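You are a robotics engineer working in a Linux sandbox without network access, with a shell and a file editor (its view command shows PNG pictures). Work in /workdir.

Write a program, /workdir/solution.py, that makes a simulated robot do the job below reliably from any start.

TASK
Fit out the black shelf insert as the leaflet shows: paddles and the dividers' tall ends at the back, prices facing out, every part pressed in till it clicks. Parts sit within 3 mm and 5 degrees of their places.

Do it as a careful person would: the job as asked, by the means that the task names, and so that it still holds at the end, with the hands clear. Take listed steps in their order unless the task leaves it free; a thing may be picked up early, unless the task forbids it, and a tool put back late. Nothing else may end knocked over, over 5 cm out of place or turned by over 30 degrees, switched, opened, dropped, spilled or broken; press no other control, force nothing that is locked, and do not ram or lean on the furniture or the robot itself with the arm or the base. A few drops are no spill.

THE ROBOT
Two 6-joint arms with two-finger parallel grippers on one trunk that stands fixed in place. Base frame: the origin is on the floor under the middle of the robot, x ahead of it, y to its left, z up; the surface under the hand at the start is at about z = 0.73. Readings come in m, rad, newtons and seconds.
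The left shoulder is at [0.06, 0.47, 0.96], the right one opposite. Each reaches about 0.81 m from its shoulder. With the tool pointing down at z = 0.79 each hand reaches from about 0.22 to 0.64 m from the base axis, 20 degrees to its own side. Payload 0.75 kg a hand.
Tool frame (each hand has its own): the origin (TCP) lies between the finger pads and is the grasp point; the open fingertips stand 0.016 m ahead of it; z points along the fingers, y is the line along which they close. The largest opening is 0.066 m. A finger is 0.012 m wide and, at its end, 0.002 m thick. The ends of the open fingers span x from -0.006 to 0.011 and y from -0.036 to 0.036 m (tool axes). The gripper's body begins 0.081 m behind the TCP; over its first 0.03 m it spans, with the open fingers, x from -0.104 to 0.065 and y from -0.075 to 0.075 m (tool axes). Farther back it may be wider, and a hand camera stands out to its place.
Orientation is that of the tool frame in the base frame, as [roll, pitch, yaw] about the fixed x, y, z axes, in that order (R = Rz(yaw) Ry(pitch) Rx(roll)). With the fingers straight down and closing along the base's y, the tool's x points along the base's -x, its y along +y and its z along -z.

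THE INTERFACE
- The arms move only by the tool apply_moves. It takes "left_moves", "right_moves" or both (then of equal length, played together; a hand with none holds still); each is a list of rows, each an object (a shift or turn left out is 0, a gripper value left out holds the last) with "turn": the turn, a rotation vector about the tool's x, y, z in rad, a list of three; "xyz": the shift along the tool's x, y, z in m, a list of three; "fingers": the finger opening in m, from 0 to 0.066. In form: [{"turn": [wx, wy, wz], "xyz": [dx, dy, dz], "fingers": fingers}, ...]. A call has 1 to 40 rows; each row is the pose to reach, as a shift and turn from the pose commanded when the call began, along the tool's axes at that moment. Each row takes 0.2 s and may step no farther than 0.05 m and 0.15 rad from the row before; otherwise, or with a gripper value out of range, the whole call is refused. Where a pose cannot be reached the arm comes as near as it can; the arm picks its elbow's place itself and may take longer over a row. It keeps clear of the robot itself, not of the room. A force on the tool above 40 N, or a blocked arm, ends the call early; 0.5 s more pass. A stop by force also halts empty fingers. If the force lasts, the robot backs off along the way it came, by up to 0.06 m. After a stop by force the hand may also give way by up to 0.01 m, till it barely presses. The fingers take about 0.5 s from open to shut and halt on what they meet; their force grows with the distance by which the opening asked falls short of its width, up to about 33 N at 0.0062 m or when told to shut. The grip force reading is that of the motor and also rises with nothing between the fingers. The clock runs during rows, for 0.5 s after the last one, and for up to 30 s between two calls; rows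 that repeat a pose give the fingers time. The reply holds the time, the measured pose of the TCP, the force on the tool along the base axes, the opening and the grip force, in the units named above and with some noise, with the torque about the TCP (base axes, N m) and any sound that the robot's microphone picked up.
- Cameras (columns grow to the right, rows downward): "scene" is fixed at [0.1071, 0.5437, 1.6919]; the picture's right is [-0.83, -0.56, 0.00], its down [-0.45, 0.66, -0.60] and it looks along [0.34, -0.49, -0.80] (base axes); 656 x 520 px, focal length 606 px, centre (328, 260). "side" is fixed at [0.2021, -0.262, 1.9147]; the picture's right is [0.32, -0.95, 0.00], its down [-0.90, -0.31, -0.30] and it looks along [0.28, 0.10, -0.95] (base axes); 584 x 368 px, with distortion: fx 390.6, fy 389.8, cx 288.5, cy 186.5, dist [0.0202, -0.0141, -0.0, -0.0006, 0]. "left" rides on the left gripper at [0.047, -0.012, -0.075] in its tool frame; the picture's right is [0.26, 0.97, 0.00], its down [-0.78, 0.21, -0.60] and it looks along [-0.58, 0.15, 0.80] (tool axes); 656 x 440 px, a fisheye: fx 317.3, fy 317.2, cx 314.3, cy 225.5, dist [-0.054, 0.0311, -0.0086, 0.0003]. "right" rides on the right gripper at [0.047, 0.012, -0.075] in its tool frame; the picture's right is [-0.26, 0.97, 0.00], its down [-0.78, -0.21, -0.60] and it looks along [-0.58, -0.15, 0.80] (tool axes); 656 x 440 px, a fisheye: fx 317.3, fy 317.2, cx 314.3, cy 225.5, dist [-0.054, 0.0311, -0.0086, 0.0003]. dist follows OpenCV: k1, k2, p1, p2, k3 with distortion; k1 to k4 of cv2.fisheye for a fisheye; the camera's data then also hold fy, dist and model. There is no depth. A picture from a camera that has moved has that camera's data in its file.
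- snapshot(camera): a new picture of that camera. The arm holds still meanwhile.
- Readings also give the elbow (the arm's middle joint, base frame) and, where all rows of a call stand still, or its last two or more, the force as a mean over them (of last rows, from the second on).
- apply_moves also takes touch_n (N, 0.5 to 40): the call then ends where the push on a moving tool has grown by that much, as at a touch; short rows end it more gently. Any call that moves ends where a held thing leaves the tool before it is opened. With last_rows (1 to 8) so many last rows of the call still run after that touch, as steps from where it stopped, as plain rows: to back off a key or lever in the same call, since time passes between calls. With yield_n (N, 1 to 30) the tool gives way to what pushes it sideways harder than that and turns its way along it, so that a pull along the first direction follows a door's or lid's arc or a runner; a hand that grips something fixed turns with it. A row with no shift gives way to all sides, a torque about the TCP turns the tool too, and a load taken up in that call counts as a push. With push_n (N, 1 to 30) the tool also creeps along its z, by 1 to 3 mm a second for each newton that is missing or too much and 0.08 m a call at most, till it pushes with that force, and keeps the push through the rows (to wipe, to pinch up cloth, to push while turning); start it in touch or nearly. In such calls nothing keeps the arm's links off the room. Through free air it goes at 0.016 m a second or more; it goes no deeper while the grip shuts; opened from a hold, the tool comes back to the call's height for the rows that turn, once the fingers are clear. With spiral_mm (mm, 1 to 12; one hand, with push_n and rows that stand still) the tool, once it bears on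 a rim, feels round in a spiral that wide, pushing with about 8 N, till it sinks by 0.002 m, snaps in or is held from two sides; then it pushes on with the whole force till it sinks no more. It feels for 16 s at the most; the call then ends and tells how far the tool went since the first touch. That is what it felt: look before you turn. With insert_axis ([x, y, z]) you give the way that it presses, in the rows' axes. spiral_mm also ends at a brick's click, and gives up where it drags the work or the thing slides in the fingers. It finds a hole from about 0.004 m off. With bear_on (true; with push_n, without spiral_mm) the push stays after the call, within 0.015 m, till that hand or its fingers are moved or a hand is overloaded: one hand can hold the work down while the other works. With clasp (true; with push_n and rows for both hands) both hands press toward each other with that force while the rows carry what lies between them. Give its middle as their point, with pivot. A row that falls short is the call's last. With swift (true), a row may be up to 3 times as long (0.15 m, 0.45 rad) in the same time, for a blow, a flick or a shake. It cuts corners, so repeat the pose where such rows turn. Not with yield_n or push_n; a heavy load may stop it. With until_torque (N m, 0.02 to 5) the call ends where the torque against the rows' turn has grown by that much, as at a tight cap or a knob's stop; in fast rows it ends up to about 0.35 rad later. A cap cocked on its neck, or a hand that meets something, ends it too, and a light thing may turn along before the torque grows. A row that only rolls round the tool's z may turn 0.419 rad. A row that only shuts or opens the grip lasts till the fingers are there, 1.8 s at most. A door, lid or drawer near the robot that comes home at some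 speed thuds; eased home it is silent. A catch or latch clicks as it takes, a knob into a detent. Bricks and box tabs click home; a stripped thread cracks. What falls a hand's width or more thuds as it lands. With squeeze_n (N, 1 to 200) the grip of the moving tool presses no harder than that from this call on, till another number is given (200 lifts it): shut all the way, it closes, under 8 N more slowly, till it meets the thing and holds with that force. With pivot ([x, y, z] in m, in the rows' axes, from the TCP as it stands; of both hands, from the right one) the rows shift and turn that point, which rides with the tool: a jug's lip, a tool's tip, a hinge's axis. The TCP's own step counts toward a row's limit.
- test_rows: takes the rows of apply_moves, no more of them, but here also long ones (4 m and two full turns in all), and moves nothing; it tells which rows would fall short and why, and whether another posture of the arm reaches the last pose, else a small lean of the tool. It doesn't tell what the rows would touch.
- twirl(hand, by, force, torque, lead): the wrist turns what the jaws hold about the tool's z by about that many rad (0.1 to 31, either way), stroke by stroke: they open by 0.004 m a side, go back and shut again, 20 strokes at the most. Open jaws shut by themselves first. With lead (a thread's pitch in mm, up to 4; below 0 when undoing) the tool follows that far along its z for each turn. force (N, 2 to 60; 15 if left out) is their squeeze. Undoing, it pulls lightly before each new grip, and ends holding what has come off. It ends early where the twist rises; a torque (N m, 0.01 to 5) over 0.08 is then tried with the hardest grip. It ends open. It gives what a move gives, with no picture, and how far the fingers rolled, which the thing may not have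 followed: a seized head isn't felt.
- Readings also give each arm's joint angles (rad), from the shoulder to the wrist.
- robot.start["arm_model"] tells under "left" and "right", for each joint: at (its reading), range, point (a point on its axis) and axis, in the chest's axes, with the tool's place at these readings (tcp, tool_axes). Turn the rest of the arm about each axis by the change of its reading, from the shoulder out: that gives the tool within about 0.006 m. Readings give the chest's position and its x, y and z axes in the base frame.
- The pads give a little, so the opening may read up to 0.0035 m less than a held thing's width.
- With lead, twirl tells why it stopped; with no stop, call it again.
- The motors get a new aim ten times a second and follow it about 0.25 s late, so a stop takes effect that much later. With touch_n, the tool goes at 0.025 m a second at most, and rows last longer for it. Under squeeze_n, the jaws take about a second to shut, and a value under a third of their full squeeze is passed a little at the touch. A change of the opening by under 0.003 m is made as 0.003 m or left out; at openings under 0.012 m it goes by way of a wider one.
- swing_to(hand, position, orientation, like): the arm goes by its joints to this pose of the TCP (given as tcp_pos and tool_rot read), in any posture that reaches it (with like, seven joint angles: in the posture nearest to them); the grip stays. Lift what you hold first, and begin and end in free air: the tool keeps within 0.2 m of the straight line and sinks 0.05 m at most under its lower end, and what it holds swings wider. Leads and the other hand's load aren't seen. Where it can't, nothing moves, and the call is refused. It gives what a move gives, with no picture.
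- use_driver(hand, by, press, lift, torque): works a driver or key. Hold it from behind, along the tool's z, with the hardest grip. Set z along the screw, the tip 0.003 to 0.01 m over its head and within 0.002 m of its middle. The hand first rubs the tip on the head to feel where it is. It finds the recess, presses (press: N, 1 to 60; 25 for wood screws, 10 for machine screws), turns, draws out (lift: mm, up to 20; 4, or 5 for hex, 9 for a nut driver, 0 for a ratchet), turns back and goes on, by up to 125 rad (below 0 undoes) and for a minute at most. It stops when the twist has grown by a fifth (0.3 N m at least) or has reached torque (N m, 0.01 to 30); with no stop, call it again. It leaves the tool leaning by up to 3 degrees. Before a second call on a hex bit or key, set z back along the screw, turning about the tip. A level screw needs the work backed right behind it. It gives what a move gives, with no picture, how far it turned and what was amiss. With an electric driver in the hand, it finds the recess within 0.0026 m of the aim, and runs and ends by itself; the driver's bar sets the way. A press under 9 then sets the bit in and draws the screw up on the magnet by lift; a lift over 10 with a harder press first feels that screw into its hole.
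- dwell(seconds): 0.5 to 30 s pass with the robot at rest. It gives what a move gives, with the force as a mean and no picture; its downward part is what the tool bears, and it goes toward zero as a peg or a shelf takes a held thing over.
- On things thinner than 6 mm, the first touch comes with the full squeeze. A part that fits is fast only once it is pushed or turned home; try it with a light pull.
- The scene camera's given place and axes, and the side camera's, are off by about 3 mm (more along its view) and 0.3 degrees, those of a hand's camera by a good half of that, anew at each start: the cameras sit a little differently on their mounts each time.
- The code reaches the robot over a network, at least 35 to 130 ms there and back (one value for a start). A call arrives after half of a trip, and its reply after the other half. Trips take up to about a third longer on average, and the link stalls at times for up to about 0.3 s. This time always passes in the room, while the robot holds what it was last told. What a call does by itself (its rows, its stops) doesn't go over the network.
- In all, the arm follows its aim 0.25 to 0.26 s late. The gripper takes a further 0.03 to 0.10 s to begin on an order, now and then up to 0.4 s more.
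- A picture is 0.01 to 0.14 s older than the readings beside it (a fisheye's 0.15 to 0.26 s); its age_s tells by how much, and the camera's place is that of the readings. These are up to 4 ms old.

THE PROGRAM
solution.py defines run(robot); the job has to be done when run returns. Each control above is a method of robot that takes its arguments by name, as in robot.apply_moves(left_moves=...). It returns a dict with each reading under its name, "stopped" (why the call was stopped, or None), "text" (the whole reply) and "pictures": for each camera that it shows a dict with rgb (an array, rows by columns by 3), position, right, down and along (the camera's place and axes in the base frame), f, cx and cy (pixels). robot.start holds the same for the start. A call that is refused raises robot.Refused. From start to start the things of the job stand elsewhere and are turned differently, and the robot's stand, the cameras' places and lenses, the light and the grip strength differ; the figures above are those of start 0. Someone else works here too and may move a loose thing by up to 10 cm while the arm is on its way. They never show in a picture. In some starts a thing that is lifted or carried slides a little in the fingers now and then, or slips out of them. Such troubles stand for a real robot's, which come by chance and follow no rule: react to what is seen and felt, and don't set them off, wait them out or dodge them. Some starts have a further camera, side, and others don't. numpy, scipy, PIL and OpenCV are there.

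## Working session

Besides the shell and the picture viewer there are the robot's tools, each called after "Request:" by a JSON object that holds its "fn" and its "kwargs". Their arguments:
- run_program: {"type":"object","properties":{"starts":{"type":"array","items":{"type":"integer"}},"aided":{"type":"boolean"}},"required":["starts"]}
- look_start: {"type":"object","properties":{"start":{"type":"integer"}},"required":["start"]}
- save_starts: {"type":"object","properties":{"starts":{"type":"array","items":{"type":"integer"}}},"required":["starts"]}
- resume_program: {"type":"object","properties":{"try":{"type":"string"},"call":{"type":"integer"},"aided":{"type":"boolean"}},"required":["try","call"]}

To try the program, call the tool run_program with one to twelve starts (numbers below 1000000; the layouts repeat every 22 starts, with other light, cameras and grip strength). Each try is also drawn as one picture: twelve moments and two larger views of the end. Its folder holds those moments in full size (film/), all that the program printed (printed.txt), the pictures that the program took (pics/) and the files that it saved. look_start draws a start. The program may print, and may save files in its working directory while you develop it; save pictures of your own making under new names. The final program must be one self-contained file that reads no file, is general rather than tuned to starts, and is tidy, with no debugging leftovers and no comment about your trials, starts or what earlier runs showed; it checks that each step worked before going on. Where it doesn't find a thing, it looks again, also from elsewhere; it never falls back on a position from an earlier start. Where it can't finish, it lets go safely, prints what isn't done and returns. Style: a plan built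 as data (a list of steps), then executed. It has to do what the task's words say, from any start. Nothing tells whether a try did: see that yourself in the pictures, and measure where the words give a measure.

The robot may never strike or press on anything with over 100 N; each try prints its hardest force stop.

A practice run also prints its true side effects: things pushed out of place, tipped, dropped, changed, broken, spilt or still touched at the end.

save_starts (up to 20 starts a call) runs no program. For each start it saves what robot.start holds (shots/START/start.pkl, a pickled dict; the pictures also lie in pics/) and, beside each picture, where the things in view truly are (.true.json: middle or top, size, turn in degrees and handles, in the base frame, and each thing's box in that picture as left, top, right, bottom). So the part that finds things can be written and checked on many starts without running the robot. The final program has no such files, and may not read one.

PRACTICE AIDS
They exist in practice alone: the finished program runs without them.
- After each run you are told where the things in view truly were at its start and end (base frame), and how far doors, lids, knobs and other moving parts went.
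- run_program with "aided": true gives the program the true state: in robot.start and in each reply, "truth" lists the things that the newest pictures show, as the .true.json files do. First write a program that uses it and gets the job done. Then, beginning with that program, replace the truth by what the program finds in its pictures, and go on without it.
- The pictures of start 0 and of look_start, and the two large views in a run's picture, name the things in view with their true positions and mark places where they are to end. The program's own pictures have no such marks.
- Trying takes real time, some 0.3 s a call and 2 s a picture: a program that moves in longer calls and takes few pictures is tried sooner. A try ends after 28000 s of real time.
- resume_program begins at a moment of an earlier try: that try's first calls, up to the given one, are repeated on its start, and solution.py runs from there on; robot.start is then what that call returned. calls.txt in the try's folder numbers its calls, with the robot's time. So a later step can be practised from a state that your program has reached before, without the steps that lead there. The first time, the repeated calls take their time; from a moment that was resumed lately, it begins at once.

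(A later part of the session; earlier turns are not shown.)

```bash
cd /workdir/dev; cat src/d_vision.py src/f_room.py
```

```text
# ---------------------------------------------------------------- seeing

IMAGE_CIRCLE = 1.0
FREE_SIGHT = 5000
EDGE_WEIGHT = 0.25  # per square pixel; the points along one edge err together
ARM_DOT_SIZES = np.r_[np.tile(np.where(FINGER_SKIN[:, Z] > -0.02, 3.2, 6), 2), np.full(len(PALM_SKIN), 12),
                      np.full(sum(map(len, LINK_SKINS)), 30)] * MM
CAMERA_DOUBT = np.array([0.003] * 3 + [0.0006] * 3)
FIXED_CAMERA_DOUBT = np.array([0.006] * 3 + [0.004] * 3)
UNCALIBRATED_DOUBT = np.array([0.06] * 3 + [0.015] * 3)

Edges = namedtuple('Edges', 'points pixels normals contrast')


def sample(image, pixels, how=cv2.INTER_LINEAR):
    """The image's values at these pixels; zero outside it."""
    flat = np.clip(pixels, -9, 9999).reshape(-1, 2).astype(np.float32)
    rows = np.resize(flat, (len(flat) // 1000 + 1, 1000, 2))
    values = cv2.remap(image, rows, None, how).reshape((-1,) + image.shape[2:])
    return values[:len(flat)].reshape(pixels.shape[:-1] + image.shape[2:])


def edge_field(image):
    """The edges' directions as doubled angles, each with a strength that levels off at one."""
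    gx, gy = (np.atleast_3d(cv2.Sobel(image, cv2.CV_32F, *order)) / 8 for order in ((1, 0), (0, 1)))
    xx, yy, xy = (gx * gx).mean(2), (gy * gy).mean(2), (gx * gy).mean(2)
    return np.dstack([xx - yy, 2 * xy]) / (xx + yy + 2.0 ** 2)[..., None]


class View:
    """A picture with its camera's pose, how sure that pose is, and where the arms stand in the way."""

    def __init__(self, picture, frame, doubt, arms, owner=None):
        self.rgb, self.frame = picture['rgb'], frame
        self.certainty = np.diag(doubt ** -2.0)
        self.focal = np.array([picture['f'], picture.get('fy', picture['f'])])
        self.centre = np.array([picture['cx'], picture['cy']])
        self.fisheye = picture.get('model') == 'fisheye'
        self.bend = picture.get('dist', np.zeros(5))
        self.sight = self.sight_past(arms, owner)

    @property
    @functools.lru_cache(6)
    def image(self):
        return cv2.GaussianBlur(16 * np.sqrt(self.rgb.astype(np.float32)), (0, 0), 0.7)

    @functools.lru_cache(10)
    def field(self, blur):
        return cv2.GaussianBlur(edge_field(self.image) * (self.sight > 0)[..., None], (0, 0), blur)

    def placed(self, frame):
        """The same lens and fingers with the camera at another pose."""
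        view = copy.copy(self)
        view.frame = frame
        return view

    def sight_past(self, arms, owner):
        """For each pixel, how many mm one sees before an arm is in the way."""
        sight = np.full(self.rgb.shape[:2], FREE_SIGHT, np.uint16)
        fingers = 2 * len(FINGER_SKIN)
        dots = [np.c_[arm.skin(arm.q), ARM_DOT_SIZES][len(HAND_MARGINS) * (arm is owner):] for arm in arms]
        for *point, size in sorted(np.vstack(dots), key=lambda dot: -length(dot[:3] - self.frame[:3, 3])):
            local = (point - self.frame[:3, 3]) @ self.frame[:3, :3]
            if local[Z] > 0.45 * length(local):
                cv2.circle(sight, self.lens(local).round().astype(int), round(self.focal[0] * size / length(local)),
                           round(length(local) / MM), -1)
        if owner:
            for finger in np.split(moved(inverse(self.frame), owner.skin(owner.q)[:fingers]), 2):
                outline = cv2.convexHull(self.lens(finger[finger[:, Z] > 0.012]).round().astype(np.int32))
                cv2.fillConvexPoly(sight, outline, 0)
                cv2.polylines(sight, [outline], True, 0, 12)
            rows, columns = np.indices(sight.shape)
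            sight[np.hypot(columns - self.centre[0], rows - self.centre[1]) > IMAGE_CIRCLE * self.focal[0]] = 0
        sight[:5] = sight[-5:] = sight[:, :5] = sight[:, -5:] = 0
        return sight

    def lens(self, local):
        k = self.bend
        if self.fisheye:
            radius = np.hypot(local[..., X], local[..., Y]) + 1e-12
            angle = np.minimum(np.arctan2(radius, local[..., Z]), 1.5)
            square = angle * angle
            scale = angle * (1 + square * (k[0] + square * (k[1] + square * (k[2] + square * k[3])))) / radius
            return local[..., :2] * scale[..., None] * self.focal + self.centre
        flat = np.clip(local[..., :2] / np.maximum(local[..., Z:], 1e-3), -1.3, 1.3)
        square = (flat * flat).sum(-1, keepdims=True)
        scale = 1 + square * (k[0] + square * (k[1] + square * k[4])) + 2 * (flat * [k[3], k[2]]).sum(-1, keepdims=True)
        return (flat * scale + square * [k[3], k[2]]) * self.focal + self.centre

    def project(self, points):
        return self.lens(moved(inverse(self.frame), points))

    def sight_at(self, pixels):
        return sample(self.sight, pixels, cv2.INTER_NEAREST) * MM

    def shows(self, points, others=()):
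        eye = self.frame[:3, 3]
        return (self.sight_at(self.project(points)) > length(points - eye) + 0.002) & unhidden(eye, points, others)

    def edges(self, thing, others=(), most=500):
        """The points of the thing's edges that this view shows, and which way the brightness rises across them."""
        shape = thing.shape
        picked = np.nonzero(self.shows(moved(thing.frame, shape.points), [o for o in others if o is not thing]))[0]
        picked = picked[np.random.default_rng(0).permutation(len(picked))[:2 * most]]
        points, tangents = shape.points[picked], shape.tangents[picked]
        eye = moved(inverse(thing.frame), self.frame[:3, 3])
        rays = unit(points - eye)
        across = np.cross(rays, tangents)
        (range_a, normal_a, shade_a), (range_b, normal_b, shade_b) = (
            shape.cast(eye, rays + side * 1.5e-4 * unit(across)) for side in (-1, 1))
        visible = np.abs(np.minimum(range_a, range_b) - length(points - eye)) < 0.0012
        smooth = (np.abs(range_a - range_b) < 0.002) & ((normal_a * normal_b).sum(1) > 0.99) & (shade_a == shade_b)
        keep = np.nonzero(visible & ~smooth & (length(across) > 0.3))[0][:most]
        pixels, ahead, beside = (self.project(moved(thing.frame, (points + 1e-4 * step)[keep]))
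                                 for step in (0, tangents, unit(across)))
        normals = unit(ahead - pixels)[:, ::-1] * [-1, 1]
        normals *= np.sign((normals * (beside - pixels)).sum(1))[:, None]
        contrast = np.where(range_b > 8, 2, shade_b * normal_b[:, Z]) - np.where(range_a > 8, 2, shade_a * normal_a[:, Z])
        return Edges(points[keep], pixels, normals, contrast[keep] * (thing.kind == 'insert'))

    def nearest_edges(self, edges, reach):
        """How many pixels off each point the picture's edge lies, and how clear that edge is."""
        steps = np.arange(-reach - 1, reach + 1.01, 0.5)
        line = edges.pixels[:, None] + steps[:, None] * edges.normals[:, None]
        along = 1.5 * edges.normals[:, None, ::-1] * [1, -1]
        profile = sum(sample(self.image, line + side * along) for side in (-1, 0, 1)) / 3
        slope = profile[:, 2:] - profile[:, :-2]
        strength = np.sqrt((slope * slope).mean(2)) * (edges.contrast[:, None] * slope.sum(2) >= 0)
        before, here, after = strength[:, :-2], strength[:, 1:-1], strength[:, 2:]
        merit = ((here >= before) & (here > after) & (here > 1.5)) * np.sqrt(np.minimum(here, 20))
        merit = merit * np.exp(-0.5 * (steps[2:-2] / (0.6 * reach)) ** 2)
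        best = np.arange(len(merit)), merit.argmax(1)
        before, here, after = before[best], here[best], after[best]
        offsets = steps[2:-2][best[1]] + 0.25 * (before - after) / np.minimum(before - 2 * here + after, -1e-6)
        return offsets * (merit[best] > 0), (merit[best] > 0) * np.minimum(here / 5, 1)

    def support(self, edges):
        """For each point, how well the picture bears its edge out, from 0 to 1."""
        nx, ny = edges.normals.T
        offsets, clearness = self.nearest_edges(edges, 3)
        field = sample(self.field(0.8), edges.pixels + offsets[:, None] * edges.normals)
        along = (unit(field) * np.stack([nx * nx - ny * ny, 2 * nx * ny], 1)).sum(1) > 0.7
        return np.sqrt(clearness) * along * np.clip(2.2 - np.abs(offsets), 0, 1)

    def unexplained(self, things):
        """A picture that is 0 along the edges that these things account for, and 1 elsewhere."""
        mask = np.ones(self.sight.shape, np.float32)
        for thing in things:
            edges = self.edges(thing, things, most=3000)
            along = 3 * edges.normals[:, ::-1] * [1, -1]
            strokes = np.stack([edges.pixels - along, edges.pixels + along], 1)[self.support(edges) > 0.4]
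            cv2.polylines(mask, list(strokes.round().astype(np.int32)), False, 0, 2)
        return mask

    def pixel_rates(self, points, normals):
        """How the points move across their edges with a turn and shift in the camera's frame."""
        local = moved(inverse(self.frame), points)
        pixels = self.lens(local)
        rates = np.stack([((self.lens(local + 1e-5 * axis) - pixels) * normals).sum(1) / 1e-5 for axis in np.eye(3)], 1)
        return np.hstack([np.cross(local, rates), rates])


def picture_frame(picture):
    axes = np.array([picture['right'], picture['down'], picture['along']]).T
    return pose(Rotation.from_matrix(axes).as_matrix(), picture['position'])


def unhidden(eye, points, things):
    clear, ranges = np.ones(len(points), bool), length(points - eye)
    rays = unit(points - eye)
    for thing in things:
        passing = clear & (length(np.cross(rays, thing.middle - eye)) < length(thing.shape.high - thing.shape.middle))
        if passing.any():
            clear[passing] = thing.cast(eye, rays[passing])[0] > ranges[passing] - 0.001
    return clear


def carry(frame):
    """The matrix that takes a turn and shift given in this frame into the frame it stands in."""
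    turn = frame[:3, :3]
    return np.block([[turn, np.zeros((3, 3))], [np.cross(frame[:3, 3], turn.T).T, turn]])


def search(thing, views, others, changes, blur, count=1):
    """The best of these changes of the thing's pose, as poses that are not alike; edges may be off by the blur."""
    frames, scores = changes @ thing.frame, np.zeros(len(changes))
    for view in views:
        edges = view.edges(thing, others, most=int(np.clip(9e5 / len(frames), 60, 200)))
        nx, ny = edges.normals.T
        pixels = np.clip(round(2 * blur * view.focal[0] / length(thing.middle - view.frame[:3, 3])) / 2, 1, 4)
        for some in np.array_split(np.arange(len(frames)), len(frames) // 500 + 1):
            found = sample(view.field(pixels), view.lens(moved(inverse(view.frame) @ frames[some], edges.points)))
            scores[some] += pixels * (found * np.stack([nx * nx - ny * ny, 2 * nx * ny], 1)).sum((1, 2))
    return [frame for _, frame in unlike(thing.shape, frames, scores, 0.005, count)]


def unlike(shape, frames, scores, distance, count):
    """The best scores and their poses, of which no two are within this distance at all corners."""
    corners, left, best = moved(frames, box(*zip(shape.low, shape.high))), np.argsort(-scores), []
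    while len(left) and len(best) < count:
        best.append((scores[left[0]], frames[left[0]]))
        left = left[length(corners[left] - corners[left[0]]).max(1) > distance]
    return best


def changes_about(frame, **ranges):
    """A grid of changes of pose in this frame's axes; each range is a half width and a step."""
    axes = [np.arange(-round(half / step), round(half / step) + 1) * step
            for half, step in (ranges.get(name, (0, 1)) for name in ('roll', 'pitch', 'yaw', 'x', 'y', 'z'))]
    return frame @ from_twist(np.stack(np.meshgrid(*axes), -1).reshape(-1, 6)) @ inverse(frame)


def align(thing, views, others, frame, doubt, expected=None, reaches=(5, 5, 3, 3, 2, 2)):
    """Fits the thing's edges to the pictures, and lets each camera give a little as well.

    The pose is held to the expected one by the doubt, a turn and shift in the given frame.
    Returns the cameras' fitted poses and how much the pictures tell about each.
    """
    expected = thing.frame if expected is None else expected
    state = np.zeros((len(views) + 1, 6))
    state[0] = to_twist(inverse(frame) @ thing.frame @ inverse(expected) @ frame)
    cameras = [view.frame for view in views]
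    prior = block_diag(np.diag(np.asarray(doubt) ** -2.0), *[view.certainty for view in views])
    for reach in reaches:
        rates, offsets, weights = [], [], []
        for i, view in enumerate(views):
            view.frame = cameras[i] @ from_twist(state[i + 1])
            edges = view.edges(thing, others)
            offset, clearness = view.nearest_edges(edges, reach)
            rate = np.zeros((len(offset),) + state.shape)
            rate[:, i + 1] = -view.pixel_rates(moved(thing.frame, edges.points), edges.normals)
            rate[:, 0] = -rate[:, i + 1] @ carry(inverse(view.frame) @ frame)
            view.frame = cameras[i]
            rates.append(rate.reshape(len(offset), state.size))
            offsets.append(offset)
            weights.append(clearness * EDGE_WEIGHT)
        rates, offsets, weights = np.vstack(rates), np.concatenate(offsets), np.concatenate(weights)
        step = np.zeros(state.size)
        for _ in range(4):
            weighted = rates.T * (weights / (1 + ((offsets - rates @ step) / (0.3 * reach)) ** 2))
            step = np.linalg.solve(weighted @ rates + prior, weighted @ offsets - prior @ state.ravel())
        state += step.reshape(state.shape)
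        thing.frame = frame @ from_twist(state[0]) @ inverse(frame) @ expected
    told = (weighted @ rates).reshape(state.shape * 2)
    return [(camera @ from_twist(state[i + 1]), told[i + 1, :, i + 1]) for i, camera in enumerate(cameras)]


def agreement(thing, views, others, masks=None):
    """The share of the thing's visible edge points that the pictures bear out, and their number.

    With a mask for each view, the points on its zeros are left out.
    """
    found, count = 0.0, 0
    for view in views:
        edges = view.edges(thing, others)
        counted = sample(masks[view], edges.pixels) if masks else np.ones(len(edges.pixels))
        found, count = found + view.support(edges) @ counted, count + counted.sum()
    return found / (count + 10), count


def pin(view, insert, others):
    """Corrects the view's pose by the insert, as far as it shows."""
    if len(view.edges(insert, others).points) > 40:
        (view.frame, told), = align(Thing('insert', insert.frame), [view], [o for o in others if o is not insert],
                                    insert.frame, [1e-6] * 6, reaches=(4, 3, 2, 2))
        view.certainty = view.certainty + told
# ---------------------------------------------------------------- finding room to move and to look

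DOWN = np.diag([-1.0, 1.0, -1.0])
WORK_SPACE = np.array([[-1.0, -0.6], [0.92, 0.68]])
STAND = Shape([box((-300, 200), (-620, 620), (0, 840))]
              + [box((-30, 150), (y - 90, y + 90), (800, 1020)) for y in (-470, 470)], step=500)
TRAVEL_MARGIN = 0.012
APPROACH = 0.04
TABLE_EDGES = np.array([[-0.35, -0.59], [0.3, 0.6]])  # as seen from the insert


class Room:
    """All that is known to stand around, and the ways through it."""

    def __init__(self, arms):
        self.arms, self.things = arms, []
        self.insert = None
        self.random = np.random.default_rng(0)

    @property
    def table(self):
        return self.insert.frame[Z, 3] - INSERT_HEIGHT * MM

    def all_of(self, kind):
        return [thing for thing in self.things if thing.kind == kind]

    def holder(self, part):
        return next((arm for arm in self.arms if arm.held and arm.held.part is part), None)

    def other(self, arm):
        return self.arms[arm is self.arms[0]]

    def around(self, arm, but=(), with_other=True):
        """What the arm has to keep clear of."""
        things = [thing for thing in self.things if thing not in but and not (arm.held and thing is arm.held.part)]
        return things + (self.other(arm).bodies() if with_other else [])

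    def gaps(self, points, things, limit=0.05):
        """How far points are from the table, the walls and these things."""
        gaps = np.minimum(points[..., Z] - self.table,
                          np.minimum(points[..., :2] - WORK_SPACE[0], WORK_SPACE[1] - points[..., :2]).min(-1))
        flat = points.reshape(-1, 3)
        low, high = flat.min(0) - limit, flat.max(0) + limit
        for thing in things:
            corners = moved(thing.frame, thing.shape.corners)
            if (corners.min(0) < high).all() and (corners.max(0) > low).all():
                gaps = np.minimum(gaps, thing.distance(points, limit))
        return np.minimum(gaps, limit)

    def clearance(self, arm, qs, things, gap=None, load=None, limit=0.05):
        """For each posture, the room left around the arm and the points that it carries."""
        qs = np.atleast_2d(qs)
        skin, count = arm.skin(qs, gap), len(HAND_MARGINS)
        hand = skin[:, :count]
        room = (self.gaps(hand, things + [Thing('stand', np.eye(4), STAND)], limit) - HAND_MARGINS).min(1)
        room = np.minimum(room, self.gaps(skin[:, count:], things, limit + 0.012).min(1) - 0.012)
        palm = moved(inverse(arm.base @ links(qs)[1]), hand[:, -len(PALM_SKIN):])
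        room = np.where(LINKS[1].distance(palm, 0.01).min(1) < 0.004, -1, room)
        if load is not None:
            load = moved(arm.tool(qs), load)
            over_table = load[..., X].mean(1) - self.insert.frame[X, 3] - TABLE_EDGES[0, X] - 0.04
            room = np.minimum(room, np.minimum(self.gaps(load, things, limit).min(1), over_table))
        return room

    def home(self, arm):
        return arm.solve(pose(DOWN, [0.3, 0.44 * arm.side, 1.0]))

    def waypoints(self, arm, ends):
        """Postures by way of which the arm might get from one end to the other, the ends first."""
        raised = np.vstack([ends - [0, lift, -fold, 0, 0, 0] for lift, fold in ((0.12, 0), (0.3, 0), (0.35, 0.3))])
        unbent = np.minimum(raised, np.where(np.arange(6) == 4, 1.1, np.inf))  # so that the palm rolls past the forearm
        nodes = [[self.home(arm)], raised, unbent, arm.solve(arm.tool(ends) @ shift(-0.06 * UP))]
        nudges = np.vstack([np.outer([0.03, 0.06, 0.1], UP), self.random.normal(0.04 * UP, 0.02, (12, 3))])
        nodes += [arm.solve(shift(nudge) @ arm.tool(ends)) for nudge in nudges]
        shares = self.random.random((40, 1))
        nodes.append(ends[0] * shares + ends[1] * (1 - shares) + [0, -0.25, 0.15, 0, 0, 0]
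                     + self.random.normal(size=(40, 6)) * [0.25, 0.2, 0.3, 0.4, 0.3, 0.6])
        nodes = np.vstack(nodes)
        return np.vstack([ends, nodes[joint_room(nodes) > min(joint_room(ends).min(), 0) - 1e-6]])

    def route(self, arm, goal):
        """A path of postures to the goal that is short and keeps well clear, with a speed for each leg; or None."""
        room = functools.partial(self.clearance, arm, things=self.around(arm), load=arm.load())
        nodes = self.waypoints(arm, np.array([arm.q, goal]))
        need = np.minimum(room(nodes) - 0.002, TRAVEL_MARGIN)
        keep = (need == TRAVEL_MARGIN) | (np.arange(len(nodes)) < 2)
        nodes, need = nodes[keep], need[keep]
        steps = length((nodes[:, None] - nodes) * [0.6, 0.6, 0.4, 0.15, 0.2, 0.1])
        costs = steps + 0.03 + 3 * bool(arm.held) * np.maximum(arm.tool(nodes)[:, Z, 3] - self.table - 0.12, 0)
        legs = {}
        for attempt in itertools.count():
            total, before = dijkstra(costs, indices=0, return_predecessors=True)
            if np.isinf(total[1]):
                return None
            order = [1]
            while order[0]:
                order.insert(0, before[order[0]])
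            order, rise = list(zip(order, order[1:])), 0
            for a, b in order:
                if (a, b) not in legs and np.isfinite(rise):
                    qs = np.linspace(nodes[a], nodes[b], int(steps[a, b] / 0.008) + 3)
                    left = room(qs)
                    legs[a, b] = qs[1:], np.minimum(left[1:], left[:-1])
                    extra = 0.3 * np.exp(-left[1:-1] / 0.004).sum() if left.min() >= min(need[a], need[b]) else np.inf
                    costs[[a, b], [b, a]] += extra
                    rise += extra
            if rise < 0.05 + 0.005 * attempt:
                qs, left = (np.concatenate(part) for part in zip(*map(legs.get, order)))
                return qs, np.clip(4.5 * minimum_filter1d(left, 5), 0.04, 0.2)

    def way_out(self, arm, gaps):
        """The short straight path that frees the hand best, so that the fingers may then open to these widths.

        None if the hand is free already or would get into a tighter place.
        """
        room = functools.partial(self.clearance, arm, things=self.around(arm), load=arm.load())
        if min(room(arm.q, gap=gap)[0] for gap in gaps) > 0.008:
            return None
        tool = arm.tool()
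        along_pads = rot(Y, np.arange(0, 360, 15) * DEG)[..., Z] @ tool[:3, :3].T
        ways = np.vstack([UP, along_pads[along_pads[:, Z] > -0.1], unit(self.random.normal(UP, 0.7, (16, 3)))])
        paths = [arm.line(shift(APPROACH * way) @ tool) for way in ways]
        paths = [path for path in paths if joint_room(path).min() > min(joint_room(arm.q), 0) - 0.03]
        paths.append(np.linspace(arm.q, arm.q - [0, 0.08, 0, 0, 0, 0], 5)[1:])
        rooms = np.array([room(np.linspace(arm.q, path[-1], 13)) for path in paths])
        ends = np.min([room(np.array([path[-1] for path in paths]), gap=gap) for gap in gaps], 0)
        best = (np.exp(-rooms / 0.003).sum(1) + np.exp(-ends / 0.006)).argmin()
        return paths[best] if rooms[best].min() > min(rooms[best, 0], 0.003) - 0.002 else None

    def vantages(self, arm, points, distance, lens, earlier, hiding, wander):
        """Postures from which the hand's camera shows the points well and adds most to earlier views, best first."""
        count = 6000
        targets = points[self.random.integers(len(points), size=count)]
        if length(points - points.mean(0)).max() < 0.1:
            targets = points.mean(0)
        looks = (rot(Z, self.random.uniform(-np.pi, np.pi, count)) @ rot(Y, np.arccos(self.random.uniform(-1, -0.55, count)))
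                 @ rot(Z, self.random.uniform(-np.pi, np.pi, count)))
        eyes = targets - looks[..., Z] * distance * self.random.uniform(0.8, 1.3, (count, 1))
        cameras = pose(looks @ rot(X, -self.random.uniform(0, 0.45, count)), eyes)
        qs = arm.solve(cameras @ inverse(arm.camera))
        usable = np.nonzero((joint_room(qs) > 0.05) & (qs[:, 2] > 0.75))[0][:500]
        qs, cameras, eyes = qs[usable], cameras[usable], eyes[usable]
        local = moved(inverse(cameras), points)
        worth = (lens.sight_at(lens.lens(local)) > 1) * np.minimum(distance / length(local), 1.1) ** 1.5
        for view in earlier:
            rays = points - view.frame[:3, 3]
            novelty = 0.2 + 0.55 * np.minimum(length(unit(points - eyes[:, None]) - unit(rays)), 1)
            worth *= np.where(view.shows(points) & (length(rays) < 1.7 * distance), novelty, 1)
        bonus = np.exp(wander * np.abs(qs - arm.q).sum(1))
        things, found = self.around(arm), []
        raised = [Thing('arm', shift(APPROACH * UP) @ body.frame, body.shape) for body in self.other(arm).bodies()]
        for i in np.argsort(-worth.sum(1) * bonus):
            if self.clearance(arm, qs[i], things + raised, OPEN)[0] > 0.02:
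                seen = unhidden(eyes[i], points, [thing for thing in things if thing not in hiding])
                found.append(((worth[i] * seen).sum() * bonus[i], i))
                if len(found) == 14:
                    break
        return [qs[i] for merit, i in sorted(found, reverse=True) if merit > 0]
```

```bash
cd /workdir/dev; cat src/e_find.py
```

```text
# ---------------------------------------------------------------- finding things in pictures

DOWNS = {'track': [(0, 0, -1), (0, 1, 0.1), (0, -1, 0.1), (-0.4, 0, 1)], 'divider': [(0, 0, -1), (0, 1, 0.3), (0, -1, 0.3)],
         'stop': [(0, 0, -1), (1, 0, 0.3), (-1, 0, 0.3)], 'tag': [(0, 0, -1), (1, 0, 0), (-1, 0, 0)], 'rack': [(0, 0, -1)]}
RESTS = {kind: [SHAPES[kind].resting(down) for down in downs] for kind, downs in DOWNS.items()}
PROPPED = {kind: [pose(rot(axis, turn * DEG), half * UP) @ shift(-SHAPES[kind].middle) for turn in (-90, 90)]
           for kind, axis, half in (('divider', X, 0.01), ('stop', Y, 0.0085))}  # with the plate's edge on something low
COLOURS = ('pale', 'dark', 'red', 'brown', 'yellow', 'green', 'blue')
PAINTS = {'track': ['blue'], 'divider': ['pale'], 'stop': ['pale'], 'tag': ['red', 'yellow', 'green'], 'rack': ['brown']}
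LEAST_AGREEMENT = {'track': 0.5, 'divider': 0.5, 'stop': 0.39, 'tag': 0.42, 'rack': 0.45}
CLEARLY = 0.1  # how much more agreement leaves no doubt
LYING_DOUBT = [0.035, 0.035, 0.3, 0.02, 0.02, 0.002]
TUMBLED_DOUBT = [0.2, 0.2, 0.2, 0.01, 0.01, 0.01]
CELL, LEVEL = 0.003, 0.004
SWEEP_RIM = 46  # cells, to hold half of the longest thing


def balanced(view, points):
    """The view's red, green and blue at these points, as shares of its white."""
    bright = view.rgb[view.sight == FREE_SIGHT][::7].astype(np.float32)
    white = np.median(bright[bright.min(1) >= np.percentile(bright.min(1), 70)], 0)
    return (sample(view.rgb, view.project(points)) / white).astype(np.float32)


def colours(view, points):
    """The index in COLOURS of what the view shows at these points."""
    rgb = balanced(view, points)
    hue, saturation, value = cv2.cvtColor(rgb.reshape(-1, 1, 3), cv2.COLOR_RGB2HSV).reshape(-1, 3).T
    tint = np.array([2, 3, 4, 5, 6, 2])[np.digitize(hue, [15, 39, 75, 175, 290])]
    plain = (saturation < 0.3) | (saturation * value < 0.08)
    return np.where(plain, value < 0.42, tint).reshape(points.shape[:-1])


def colour_shares(views, points, others=()):
    seen = np.concatenate([colours(view, points)[view.shows(points, others)] for view in views])
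    return dict(zip(COLOURS, np.bincount(seen, minlength=len(COLOURS)) / max(len(seen), 1)))


def best_views(thing, views, others, count):
    """The views that show most of the thing, and largest."""
    points = moved(thing.frame, thing.shape.points[::len(thing.shape.points) // 40])
    others = [other for other in others if other is not thing]
    worth = np.array([view.shows(points, others).mean() ** 2 * view.focal[0] / length(thing.middle - view.frame[:3, 3])
                      for view in views])
    return [views[i] for i in np.argsort(-worth)[:count] if worth[i] > 0.15 * worth.max()]


def level_at(thing):
    """A level frame at the thing's middle."""
    return shift(thing.middle)


def settled(part, table):
    """The part's frame, laid exactly on the table if it very nearly rests there."""
    for rest in RESTS[part.kind]:
        turn = part.frame[:3, :3] @ rest[:3, :3].T
        frame = pose(rot(Z, np.arctan2(turn[Y, X], turn[X, X])), np.r_[part.middle[:2], table]) @ rest
        if turn[Z, Z] > np.cos(3 * DEG) and abs(moved(frame, part.shape.middle)[Z] - part.middle[Z]) < 0.004:
            return frame
    return part.frame


class Sweep:
    """The edges that the views agree on, level by level above a patch of the table, but for those of explained things."""

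    def __init__(self, views, low, high, table, levels=16, explained=()):
        counts = np.ceil((np.asarray(high) - low) / CELL).astype(int)
        self.views, self.patch = views, (low, high, table)
        self.cells = np.dstack(list(np.indices(counts) + 0.5) + [np.zeros(counts)]) * CELL + np.r_[low, table]
        self.edges = np.zeros((levels, 2, *counts), np.float32)
        weights = np.full((levels, 1, *counts), 0.6, np.float32)
        for view in views:
            grey = cv2.GaussianBlur(view.image.min(2), (0, 0), 0.5)
            fresh = view.unexplained(explained)
            for level in range(levels):
                pixels, weight = self.seen_from(view, level)
                fine = cv2.resize(pixels, None, fx=2, fy=2)
                field = edge_field(cv2.remap(grey, fine, None, cv2.INTER_LINEAR)) * cv2.remap(fresh, fine, None, cv2.INTER_LINEAR)[..., None]
                self.edges[level] += np.moveaxis(cv2.resize(field, counts[::-1], interpolation=cv2.INTER_AREA), 2, 0) * weight
                weights[level] += weight
        self.edges /= weights

    def beyond(self, things):
        """A higher sweep of the same patch, without what these things account for."""
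        return Sweep(self.views, *self.patch, 25, things)

    def seen_from(self, view, level):
        """Where the view shows a level's cells, and how much it counts for each."""
        points = self.cells + level * LEVEL * UP
        pixels, ranges = view.project(points).astype(np.float32), length(points - view.frame[:3, 3])
        return pixels, cv2.erode(np.float32((view.sight_at(pixels) > ranges) / (1 + (ranges / view.focal[0] / 0.0013) ** 2)), None)

    def paint(self, wanted, level):
        """For each cell of a level, the share of the views that show one of these colours there."""
        weights = np.array([self.seen_from(view, level)[1] for view in self.views])
        shown = [np.isin(colours(view, self.cells + level * LEVEL * UP), list(map(COLOURS.index, wanted))) for view in self.views]
        return (weights * shown).sum(0) / (weights.sum(0) + 0.6)

    def guesses(self, kind, rest, allowed, count):
        """The likeliest poses of a thing that rests this way, with its middle over an allowed cell."""
        shape = SHAPES[kind]
        points, tangents = moved(rest, shape.points), shape.tangents @ rest[:3, :3].T
        skyward = [shape.cast(moved(inverse(rest), eye), unit(points - eye) @ rest[:3, :3])[0] > length(points - eye) - 0.001
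                   for eye in np.array([[0.2, 0.1, 0.4], [-0.1, 0.2, 0.4], [-0.2, -0.1, 0.4], [0.1, -0.2, 0.4]])]
        weights = np.mean(skyward, 0) * (np.abs(tangents[:, Z]) < 0.6)
        picked = np.nonzero(weights > 0.3)[0]
        picked = picked[np.linspace(0, len(picked) - 1, 70).astype(int)]
        points, tangents, weights = points[picked], tangents[picked], weights[picked] / weights[picked].sum()
        levels = np.minimum(np.round(points[:, Z] / LEVEL).astype(int), len(self.edges) - 1)
        rows, columns = allowed.shape
        edges = np.pad(self.edges, [(0, 0)] * 2 + [(SWEEP_RIM, SWEEP_RIM)] * 2)
        yaws = np.arange(0, 360, 4 if length(shape.high - shape.low) > 0.1 else 8) * DEG
        scores = np.zeros((len(yaws), rows, columns), np.float32)
        for yaw, score in zip(yaws, scores):
            starts = np.round((points @ rot(Z, yaw).T)[:, :2] / CELL).astype(int) + SWEEP_RIM
            angles = 2 * (yaw + np.arctan2(tangents[:, Y], tangents[:, X]))
            for (i, j), level, angle, weight in zip(starts, levels, angles, weights):
                patch = edges[level, :, i:i + rows, j:j + columns]
                score += float(weight * np.cos(angle)) * patch[0] - float(weight * np.sin(angle)) * patch[1]
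        scores *= allowed
        found = []
        for _ in range(count):
            k, i, j = np.unravel_index(scores.argmax(), scores.shape)
            if scores[k, i, j] < 0.06:
                break
            found.append((scores[k, i, j], pose(rot(Z, yaws[k]), self.cells[i, j]) @ rest))
            scores[np.cos(yaws - yaws[k]) > 0.7, max(i - 7, 0):i + 8, max(j - 7, 0):j + 8] = 0
        return found

    def tumbled_guesses(self, kind, wanted, known, random, count):
        """The likeliest poses of a thing at any tilt and height; random ones are bettered by ever smaller nudges."""
        shape, levels = SHAPES[kind], range(len(self.edges))
        radius = length(shape.high - shape.middle)
        gaps = np.float32([np.min([thing.distance(self.cells + level * LEVEL * UP, 0.02) - 0.015 * (thing.kind == 'leaflet')
                                   for thing in known], 0) for level in levels])
        paint = np.minimum([self.paint(wanted, level) for level in levels], 0.6) / 0.6
        edges = self.edges * (gaps > 0.002)[:, None]
        penalty = 0.3 * (gaps < -0.001) + 0.15 * (1 - paint)
        odds = gaussian_filter(np.hypot(edges[:, 0], edges[:, 1]) ** 3 * paint, (3, radius / CELL / 2, radius / CELL / 2), mode='constant')
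        odds = (odds.astype(float) * paint * (gaps > 0)).ravel() + 1e-30
        level, i, j = np.unravel_index(random.choice(odds.size, 200000, p=odds / odds.sum()), gaps.shape)
        frames = pose(np.float32(Rotation.random(len(level), 0).as_matrix()), self.cells[i, j] + np.outer(level, LEVEL * UP))[:, None]
        picked = random.permutation(len(shape.points))[:60]
        points, tangents = shape.points[picked] - shape.middle, shape.tangents[picked]
        for blur, keep in zip(np.geomspace(3, 0.5, 10), np.geomspace(800, 100, 10).astype(int)):
            volume = np.concatenate([gaussian_filter(edges, (0.75 * blur, 0, blur, blur)) * blur, penalty[:, None]], 1)
            volume = np.pad(np.moveaxis(volume, 1, -1), [(1, 1)] * 3 + [(0, 0)])
            volume[0, ..., 2] = 0.3
            scores = np.concatenate([self.score(volume, some, points, tangents) for some in np.array_split(frames, 50)])
            best, scores = frames[np.arange(len(frames)), scores.argmax(1)], scores.max(1)
            order = np.argsort(0.015 * np.log1p(ranks_nearby(best, scores)) - scores)[:keep]
            best, scores = best[order], scores[order]
            nudges = random.normal(size=(keep, 40000 // keep, 6)) * blur * CELL * np.repeat([0.6 / radius, 0.45], 3)
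            nudges[:, 0] = 0
            frames = best[:, None] @ from_twist(nudges.reshape(-1, 6)).reshape(keep, -1, 4, 4)
        return unlike(shape, best @ shift(-shape.middle), scores, 0.008, count)

    def score(self, volume, frames, points, tangents):
        """For each pose, how well a volume's edges run along these points, less the volume's penalty there."""
        index = np.round((moved(frames, points) - self.cells[0, 0])[..., [Z, X, Y]] / [LEVEL, CELL, CELL]).astype(int) + 1
        found = volume.reshape(-1, 3)[np.ravel_multi_index(np.moveaxis(index, -1, 0), volume.shape[:3], mode='clip')]
        tx, ty = np.moveaxis(frames[..., :2, :3] @ tangents.T, -2, 0)
        return (found[..., 0] * (tx * tx - ty * ty) - found[..., 1] * 2 * tx * ty - found[..., 2]).mean(-1)


def ranks_nearby(frames, scores):
    """For each pose, how many have a better score in the same square of the table."""
    squares = np.round(frames[:, :2, 3] / 0.04) @ [1, 1000]
    order, ranks = np.lexsort((-scores, squares)), np.empty(len(scores))
    ranks[order] = np.arange(len(order)) - np.searchsorted(squares[order], squares[order])
    return ranks


def overlap(new, old):
    """Whether a new thing would stand in an old one, or lie mostly over or under a loose part."""
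    for a, b in ((new, old), (old, new)):
        gaps = a.distance(moved(b.frame, b.shape.points), 0.003)
        if gaps.min() < -0.0013 and (gaps < 0.0015).sum() > 12:
            return True
    inner, eye = 0.8 * moved(new.frame, new.shape.points[::4]) + 0.2 * new.middle, new.middle + UP
    return old.loose and new.loose and (old.cast(eye, unit(inner - eye))[0] < 2).mean() > 0.6


def painted_right(thing, views, others):
    """Whether the thing has its kind's colour in the pictures; a tag's colour is noted."""
    inside = thing.shape.points[::4]
    inside = inside + 0.003 * unit(thing.shape.middle - inside)
    shares = colour_shares(views, moved(thing.frame, inside), [other for other in others if other is not thing])
    colour = max(PAINTS[thing.kind], key=shares.get)
    if thing.kind == 'tag':
        thing.colour = colour
    return shares[colour] > (0.8 if colour == 'pale' else 0.3)


def confirm(kind, guesses, views, known, doubt):
    """Fits things of this kind to the views from these guesses; returns those that agree with their share, best first."""
    guesses = [(score, Thing(kind, frame)) for score, frame in guesses]
    guesses = [(score, thing, best_views(thing, views, known, 4)) for score, thing in guesses]
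    fitted, masks = [], {}
    for score, thing, near in sorted(guesses, key=lambda guess: sorted(map(views.index, guess[2]))):
        if not near:
            continue
        changes = changes_about(level_at(thing), yaw=(6 * DEG, 2 * DEG), x=(0.006, 0.002), y=(0.006, 0.002),
                                z=(0.4 * doubt[5], 0.002))
        thing.frame, = search(thing, near, known, changes, 0.001)
        align(thing, near, known, level_at(thing), doubt, reaches=(3, 3, 2, 2) if doubt is LYING_DOUBT else (5, 4, 3, 3, 2, 2))
        if (agreement(thing, near, known)[0] > LEAST_AGREEMENT[kind] and painted_right(thing, near, known)
                and not any(overlap(thing, other) for other in known)):
            masks.update({view: view.unexplained(known) for view in near if view not in masks})
            share, seen = agreement(thing, near, known, masks)
            if seen > 60 and share > LEAST_AGREEMENT[kind]:
                fitted.append((share + score, share, thing))
    trace('confirm', kind, [(round(c[0] - c[1], 2), round(c[1], 2)) for c in sorted(fitted, key=lambda option: -option[0])[:8]])
    return [(share, thing) for _, share, thing in sorted(fitted, key=lambda option: -option[0])]


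def resting_guesses(kind, count, sweep, known):
    """The likeliest poses for so many things of this kind that rest on the table among the known ones."""
    paint = sweep.paint(PAINTS[kind], 2)
    allowed = paint > 0.3 if 'pale' in PAINTS[kind] else cv2.dilate(np.uint8(paint > 0.3), np.ones((15, 15))) > 0
    for thing in known:
        allowed &= thing.distance(sweep.cells + 0.01 * UP, 0.01) > 0.005
    rests = RESTS[kind] + PROPPED.get(kind, [])
    rests = rests[:2] + rests[3:4] if kind in ('stop', 'tag') else rests
    guesses = [guess for rest in rests for guess in sweep.guesses(kind, rest, allowed, 4 * count + 4)]
    return [(score, frame) for score, frame in sorted(guesses, key=lambda guess: -guess[0])[:10 * count + 14]
            if not any(overlap(Thing(kind, frame), other) for other in known)]


def detect(kind, count, sweep, views, known, random):
    """Up to so many things of this kind: those that clearly rest on the table, then tumbled ones, then doubtful ones."""
    found = []

    def accept(candidates, least):
        for share, thing in candidates:
            if share > least and len(found) < count and not any(overlap(thing, other) for other in found):
                found.append(thing)

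    resting = confirm(kind, resting_guesses(kind, count, sweep, known), views, known, LYING_DOUBT)
    accept(resting, LEAST_AGREEMENT[kind] + CLEARLY)
    for _ in range(3):
        if len(found) < count and kind in PARTS:
            things = known + found
            wanted = [colour for colour in PAINTS[kind] if colour not in [thing.colour for thing in things]]
            guesses = sweep.beyond(things).tumbled_guesses(kind, wanted, things, random, 16)
            doubtful = [share for share, thing in resting if not any(overlap(thing, other) for other in found)]
            accept(confirm(kind, guesses, views, things, TUMBLED_DOUBT), max([LEAST_AGREEMENT[kind]] + doubtful) + CLEARLY)
    accept(resting, LEAST_AGREEMENT[kind])
    return found


def still_there(thing, views, others):
    """Whether the views bear a known thing out, or do not show it; its pose is corrected by them."""
    near = best_views(thing, views, others, 4)
    if not near or agreement(thing, near, others)[1] < 60:
        return True
    align(thing, near, others, level_at(thing), LYING_DOUBT, reaches=(3, 3, 2, 2))
    return agreement(thing, near, others)[0] > LEAST_AGREEMENT[thing.kind]


def racked_tags(rack, views, known):
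    """The tags that stand in the rack's slots."""
    found = []
    for slot in RACK_SLOTS:
        tag = Thing('tag', rack.frame @ shift(np.array([0, slot, RACK_FLOOR]) * MM))
        near = best_views(tag, views, known, 4)
        if near:
            align(tag, near, known, tag.frame, [0.02, 0.05, 0.05, 0.002, 0.002, 0.002], reaches=(4, 3, 2, 2))
            if agreement(tag, near, known)[0] > 0.35 and painted_right(tag, near, known):
                found.append(tag)
    return found


def face_label(tag, views, others):
    """Turns the tag's frame round if its price label shows on the side that is taken for its back."""
    plain = []
    for side in (-1, 1):
        face = np.array([(3.6 * side, y, z) for y in range(-18, 19, 3) for z in range(15, 27, 2)]) * MM
        facing = [view for view in views if unit(moved(inverse(tag.frame), view.frame[:3, 3]))[X] * side > 0.3]
        shares = colour_shares(facing, moved(tag.frame, face), others) if facing else {}
        plain.append(shares[tag.colour] if sum(shares.values()) else 0.6)
    if plain[0] > plain[1]:
        tag.frame = tag.frame @ pose(rot(Z, np.pi))


def find_leaflet(views, insert, table):
    """The leaflet, which stands behind the insert and faces the robot; None if the views do not show it."""
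    leaflet = Thing('leaflet', pose(position=[0.14, 0, table - insert.frame[Z, 3]]))
    leaflet.frame = insert.frame @ leaflet.frame
    near = best_views(leaflet, views, [insert], 4)
    changes = changes_about(leaflet.frame, yaw=(20 * DEG, 4 * DEG), x=(0.06, 0.006), y=(0.2, 0.006))
    leaflet.frame, = search(leaflet, near, [insert], changes, 0.003)
    near = best_views(leaflet, views, [insert], 5)
    changes = changes_about(leaflet.frame, yaw=(5 * DEG, DEG), x=(0.012, 0.002), y=(0.012, 0.002))
    leaflet.frame, = search(leaflet, near, [insert], changes, 0.0012)
    align(leaflet, near, [insert], leaflet.frame, [0.005, 0.02, 0.1, 0.02, 0.02, 0.003])
    print('leaflet',agreement(leaflet, near, [insert]),to_twist(leaflet.frame))
    return leaflet if agreement(leaflet, near, [insert])[0] > 0.35 else None


def read_tag_order(leaflet, views, others):
    """The tags' colours from the left lane to the right, as the leaflet's view from above has them; None if unclear."""
    redness = []
    for lane in LEAFLET_LANES:
        bar = np.array([(-0.5, lane + y, LEAFLET_TAG_ROW + z) for y in range(-9, 10, 3) for z in np.arange(-3, 3.1)])
        points = moved(leaflet.frame, bar @ rot(Y, LEAFLET_LEAN).T * MM)
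        seen = np.vstack([balanced(view, points)[view.shows(points, others)] for view in views])
        if len(seen) < len(points):
            return None
        red, green, blue = seen[np.ptp(seen, axis=1) >= np.percentile(np.ptp(seen, axis=1), 70)].mean(0)
        redness.append(np.arctan2(red - green, (red + green) / 2 - blue))
    print('redness', np.round(redness, 2))
    if np.diff(np.sort(redness)).min() < 0.3:
        return None
    return [PAINTS['tag'][rank] for rank in np.argsort(np.argsort(redness)[::-1])]
```

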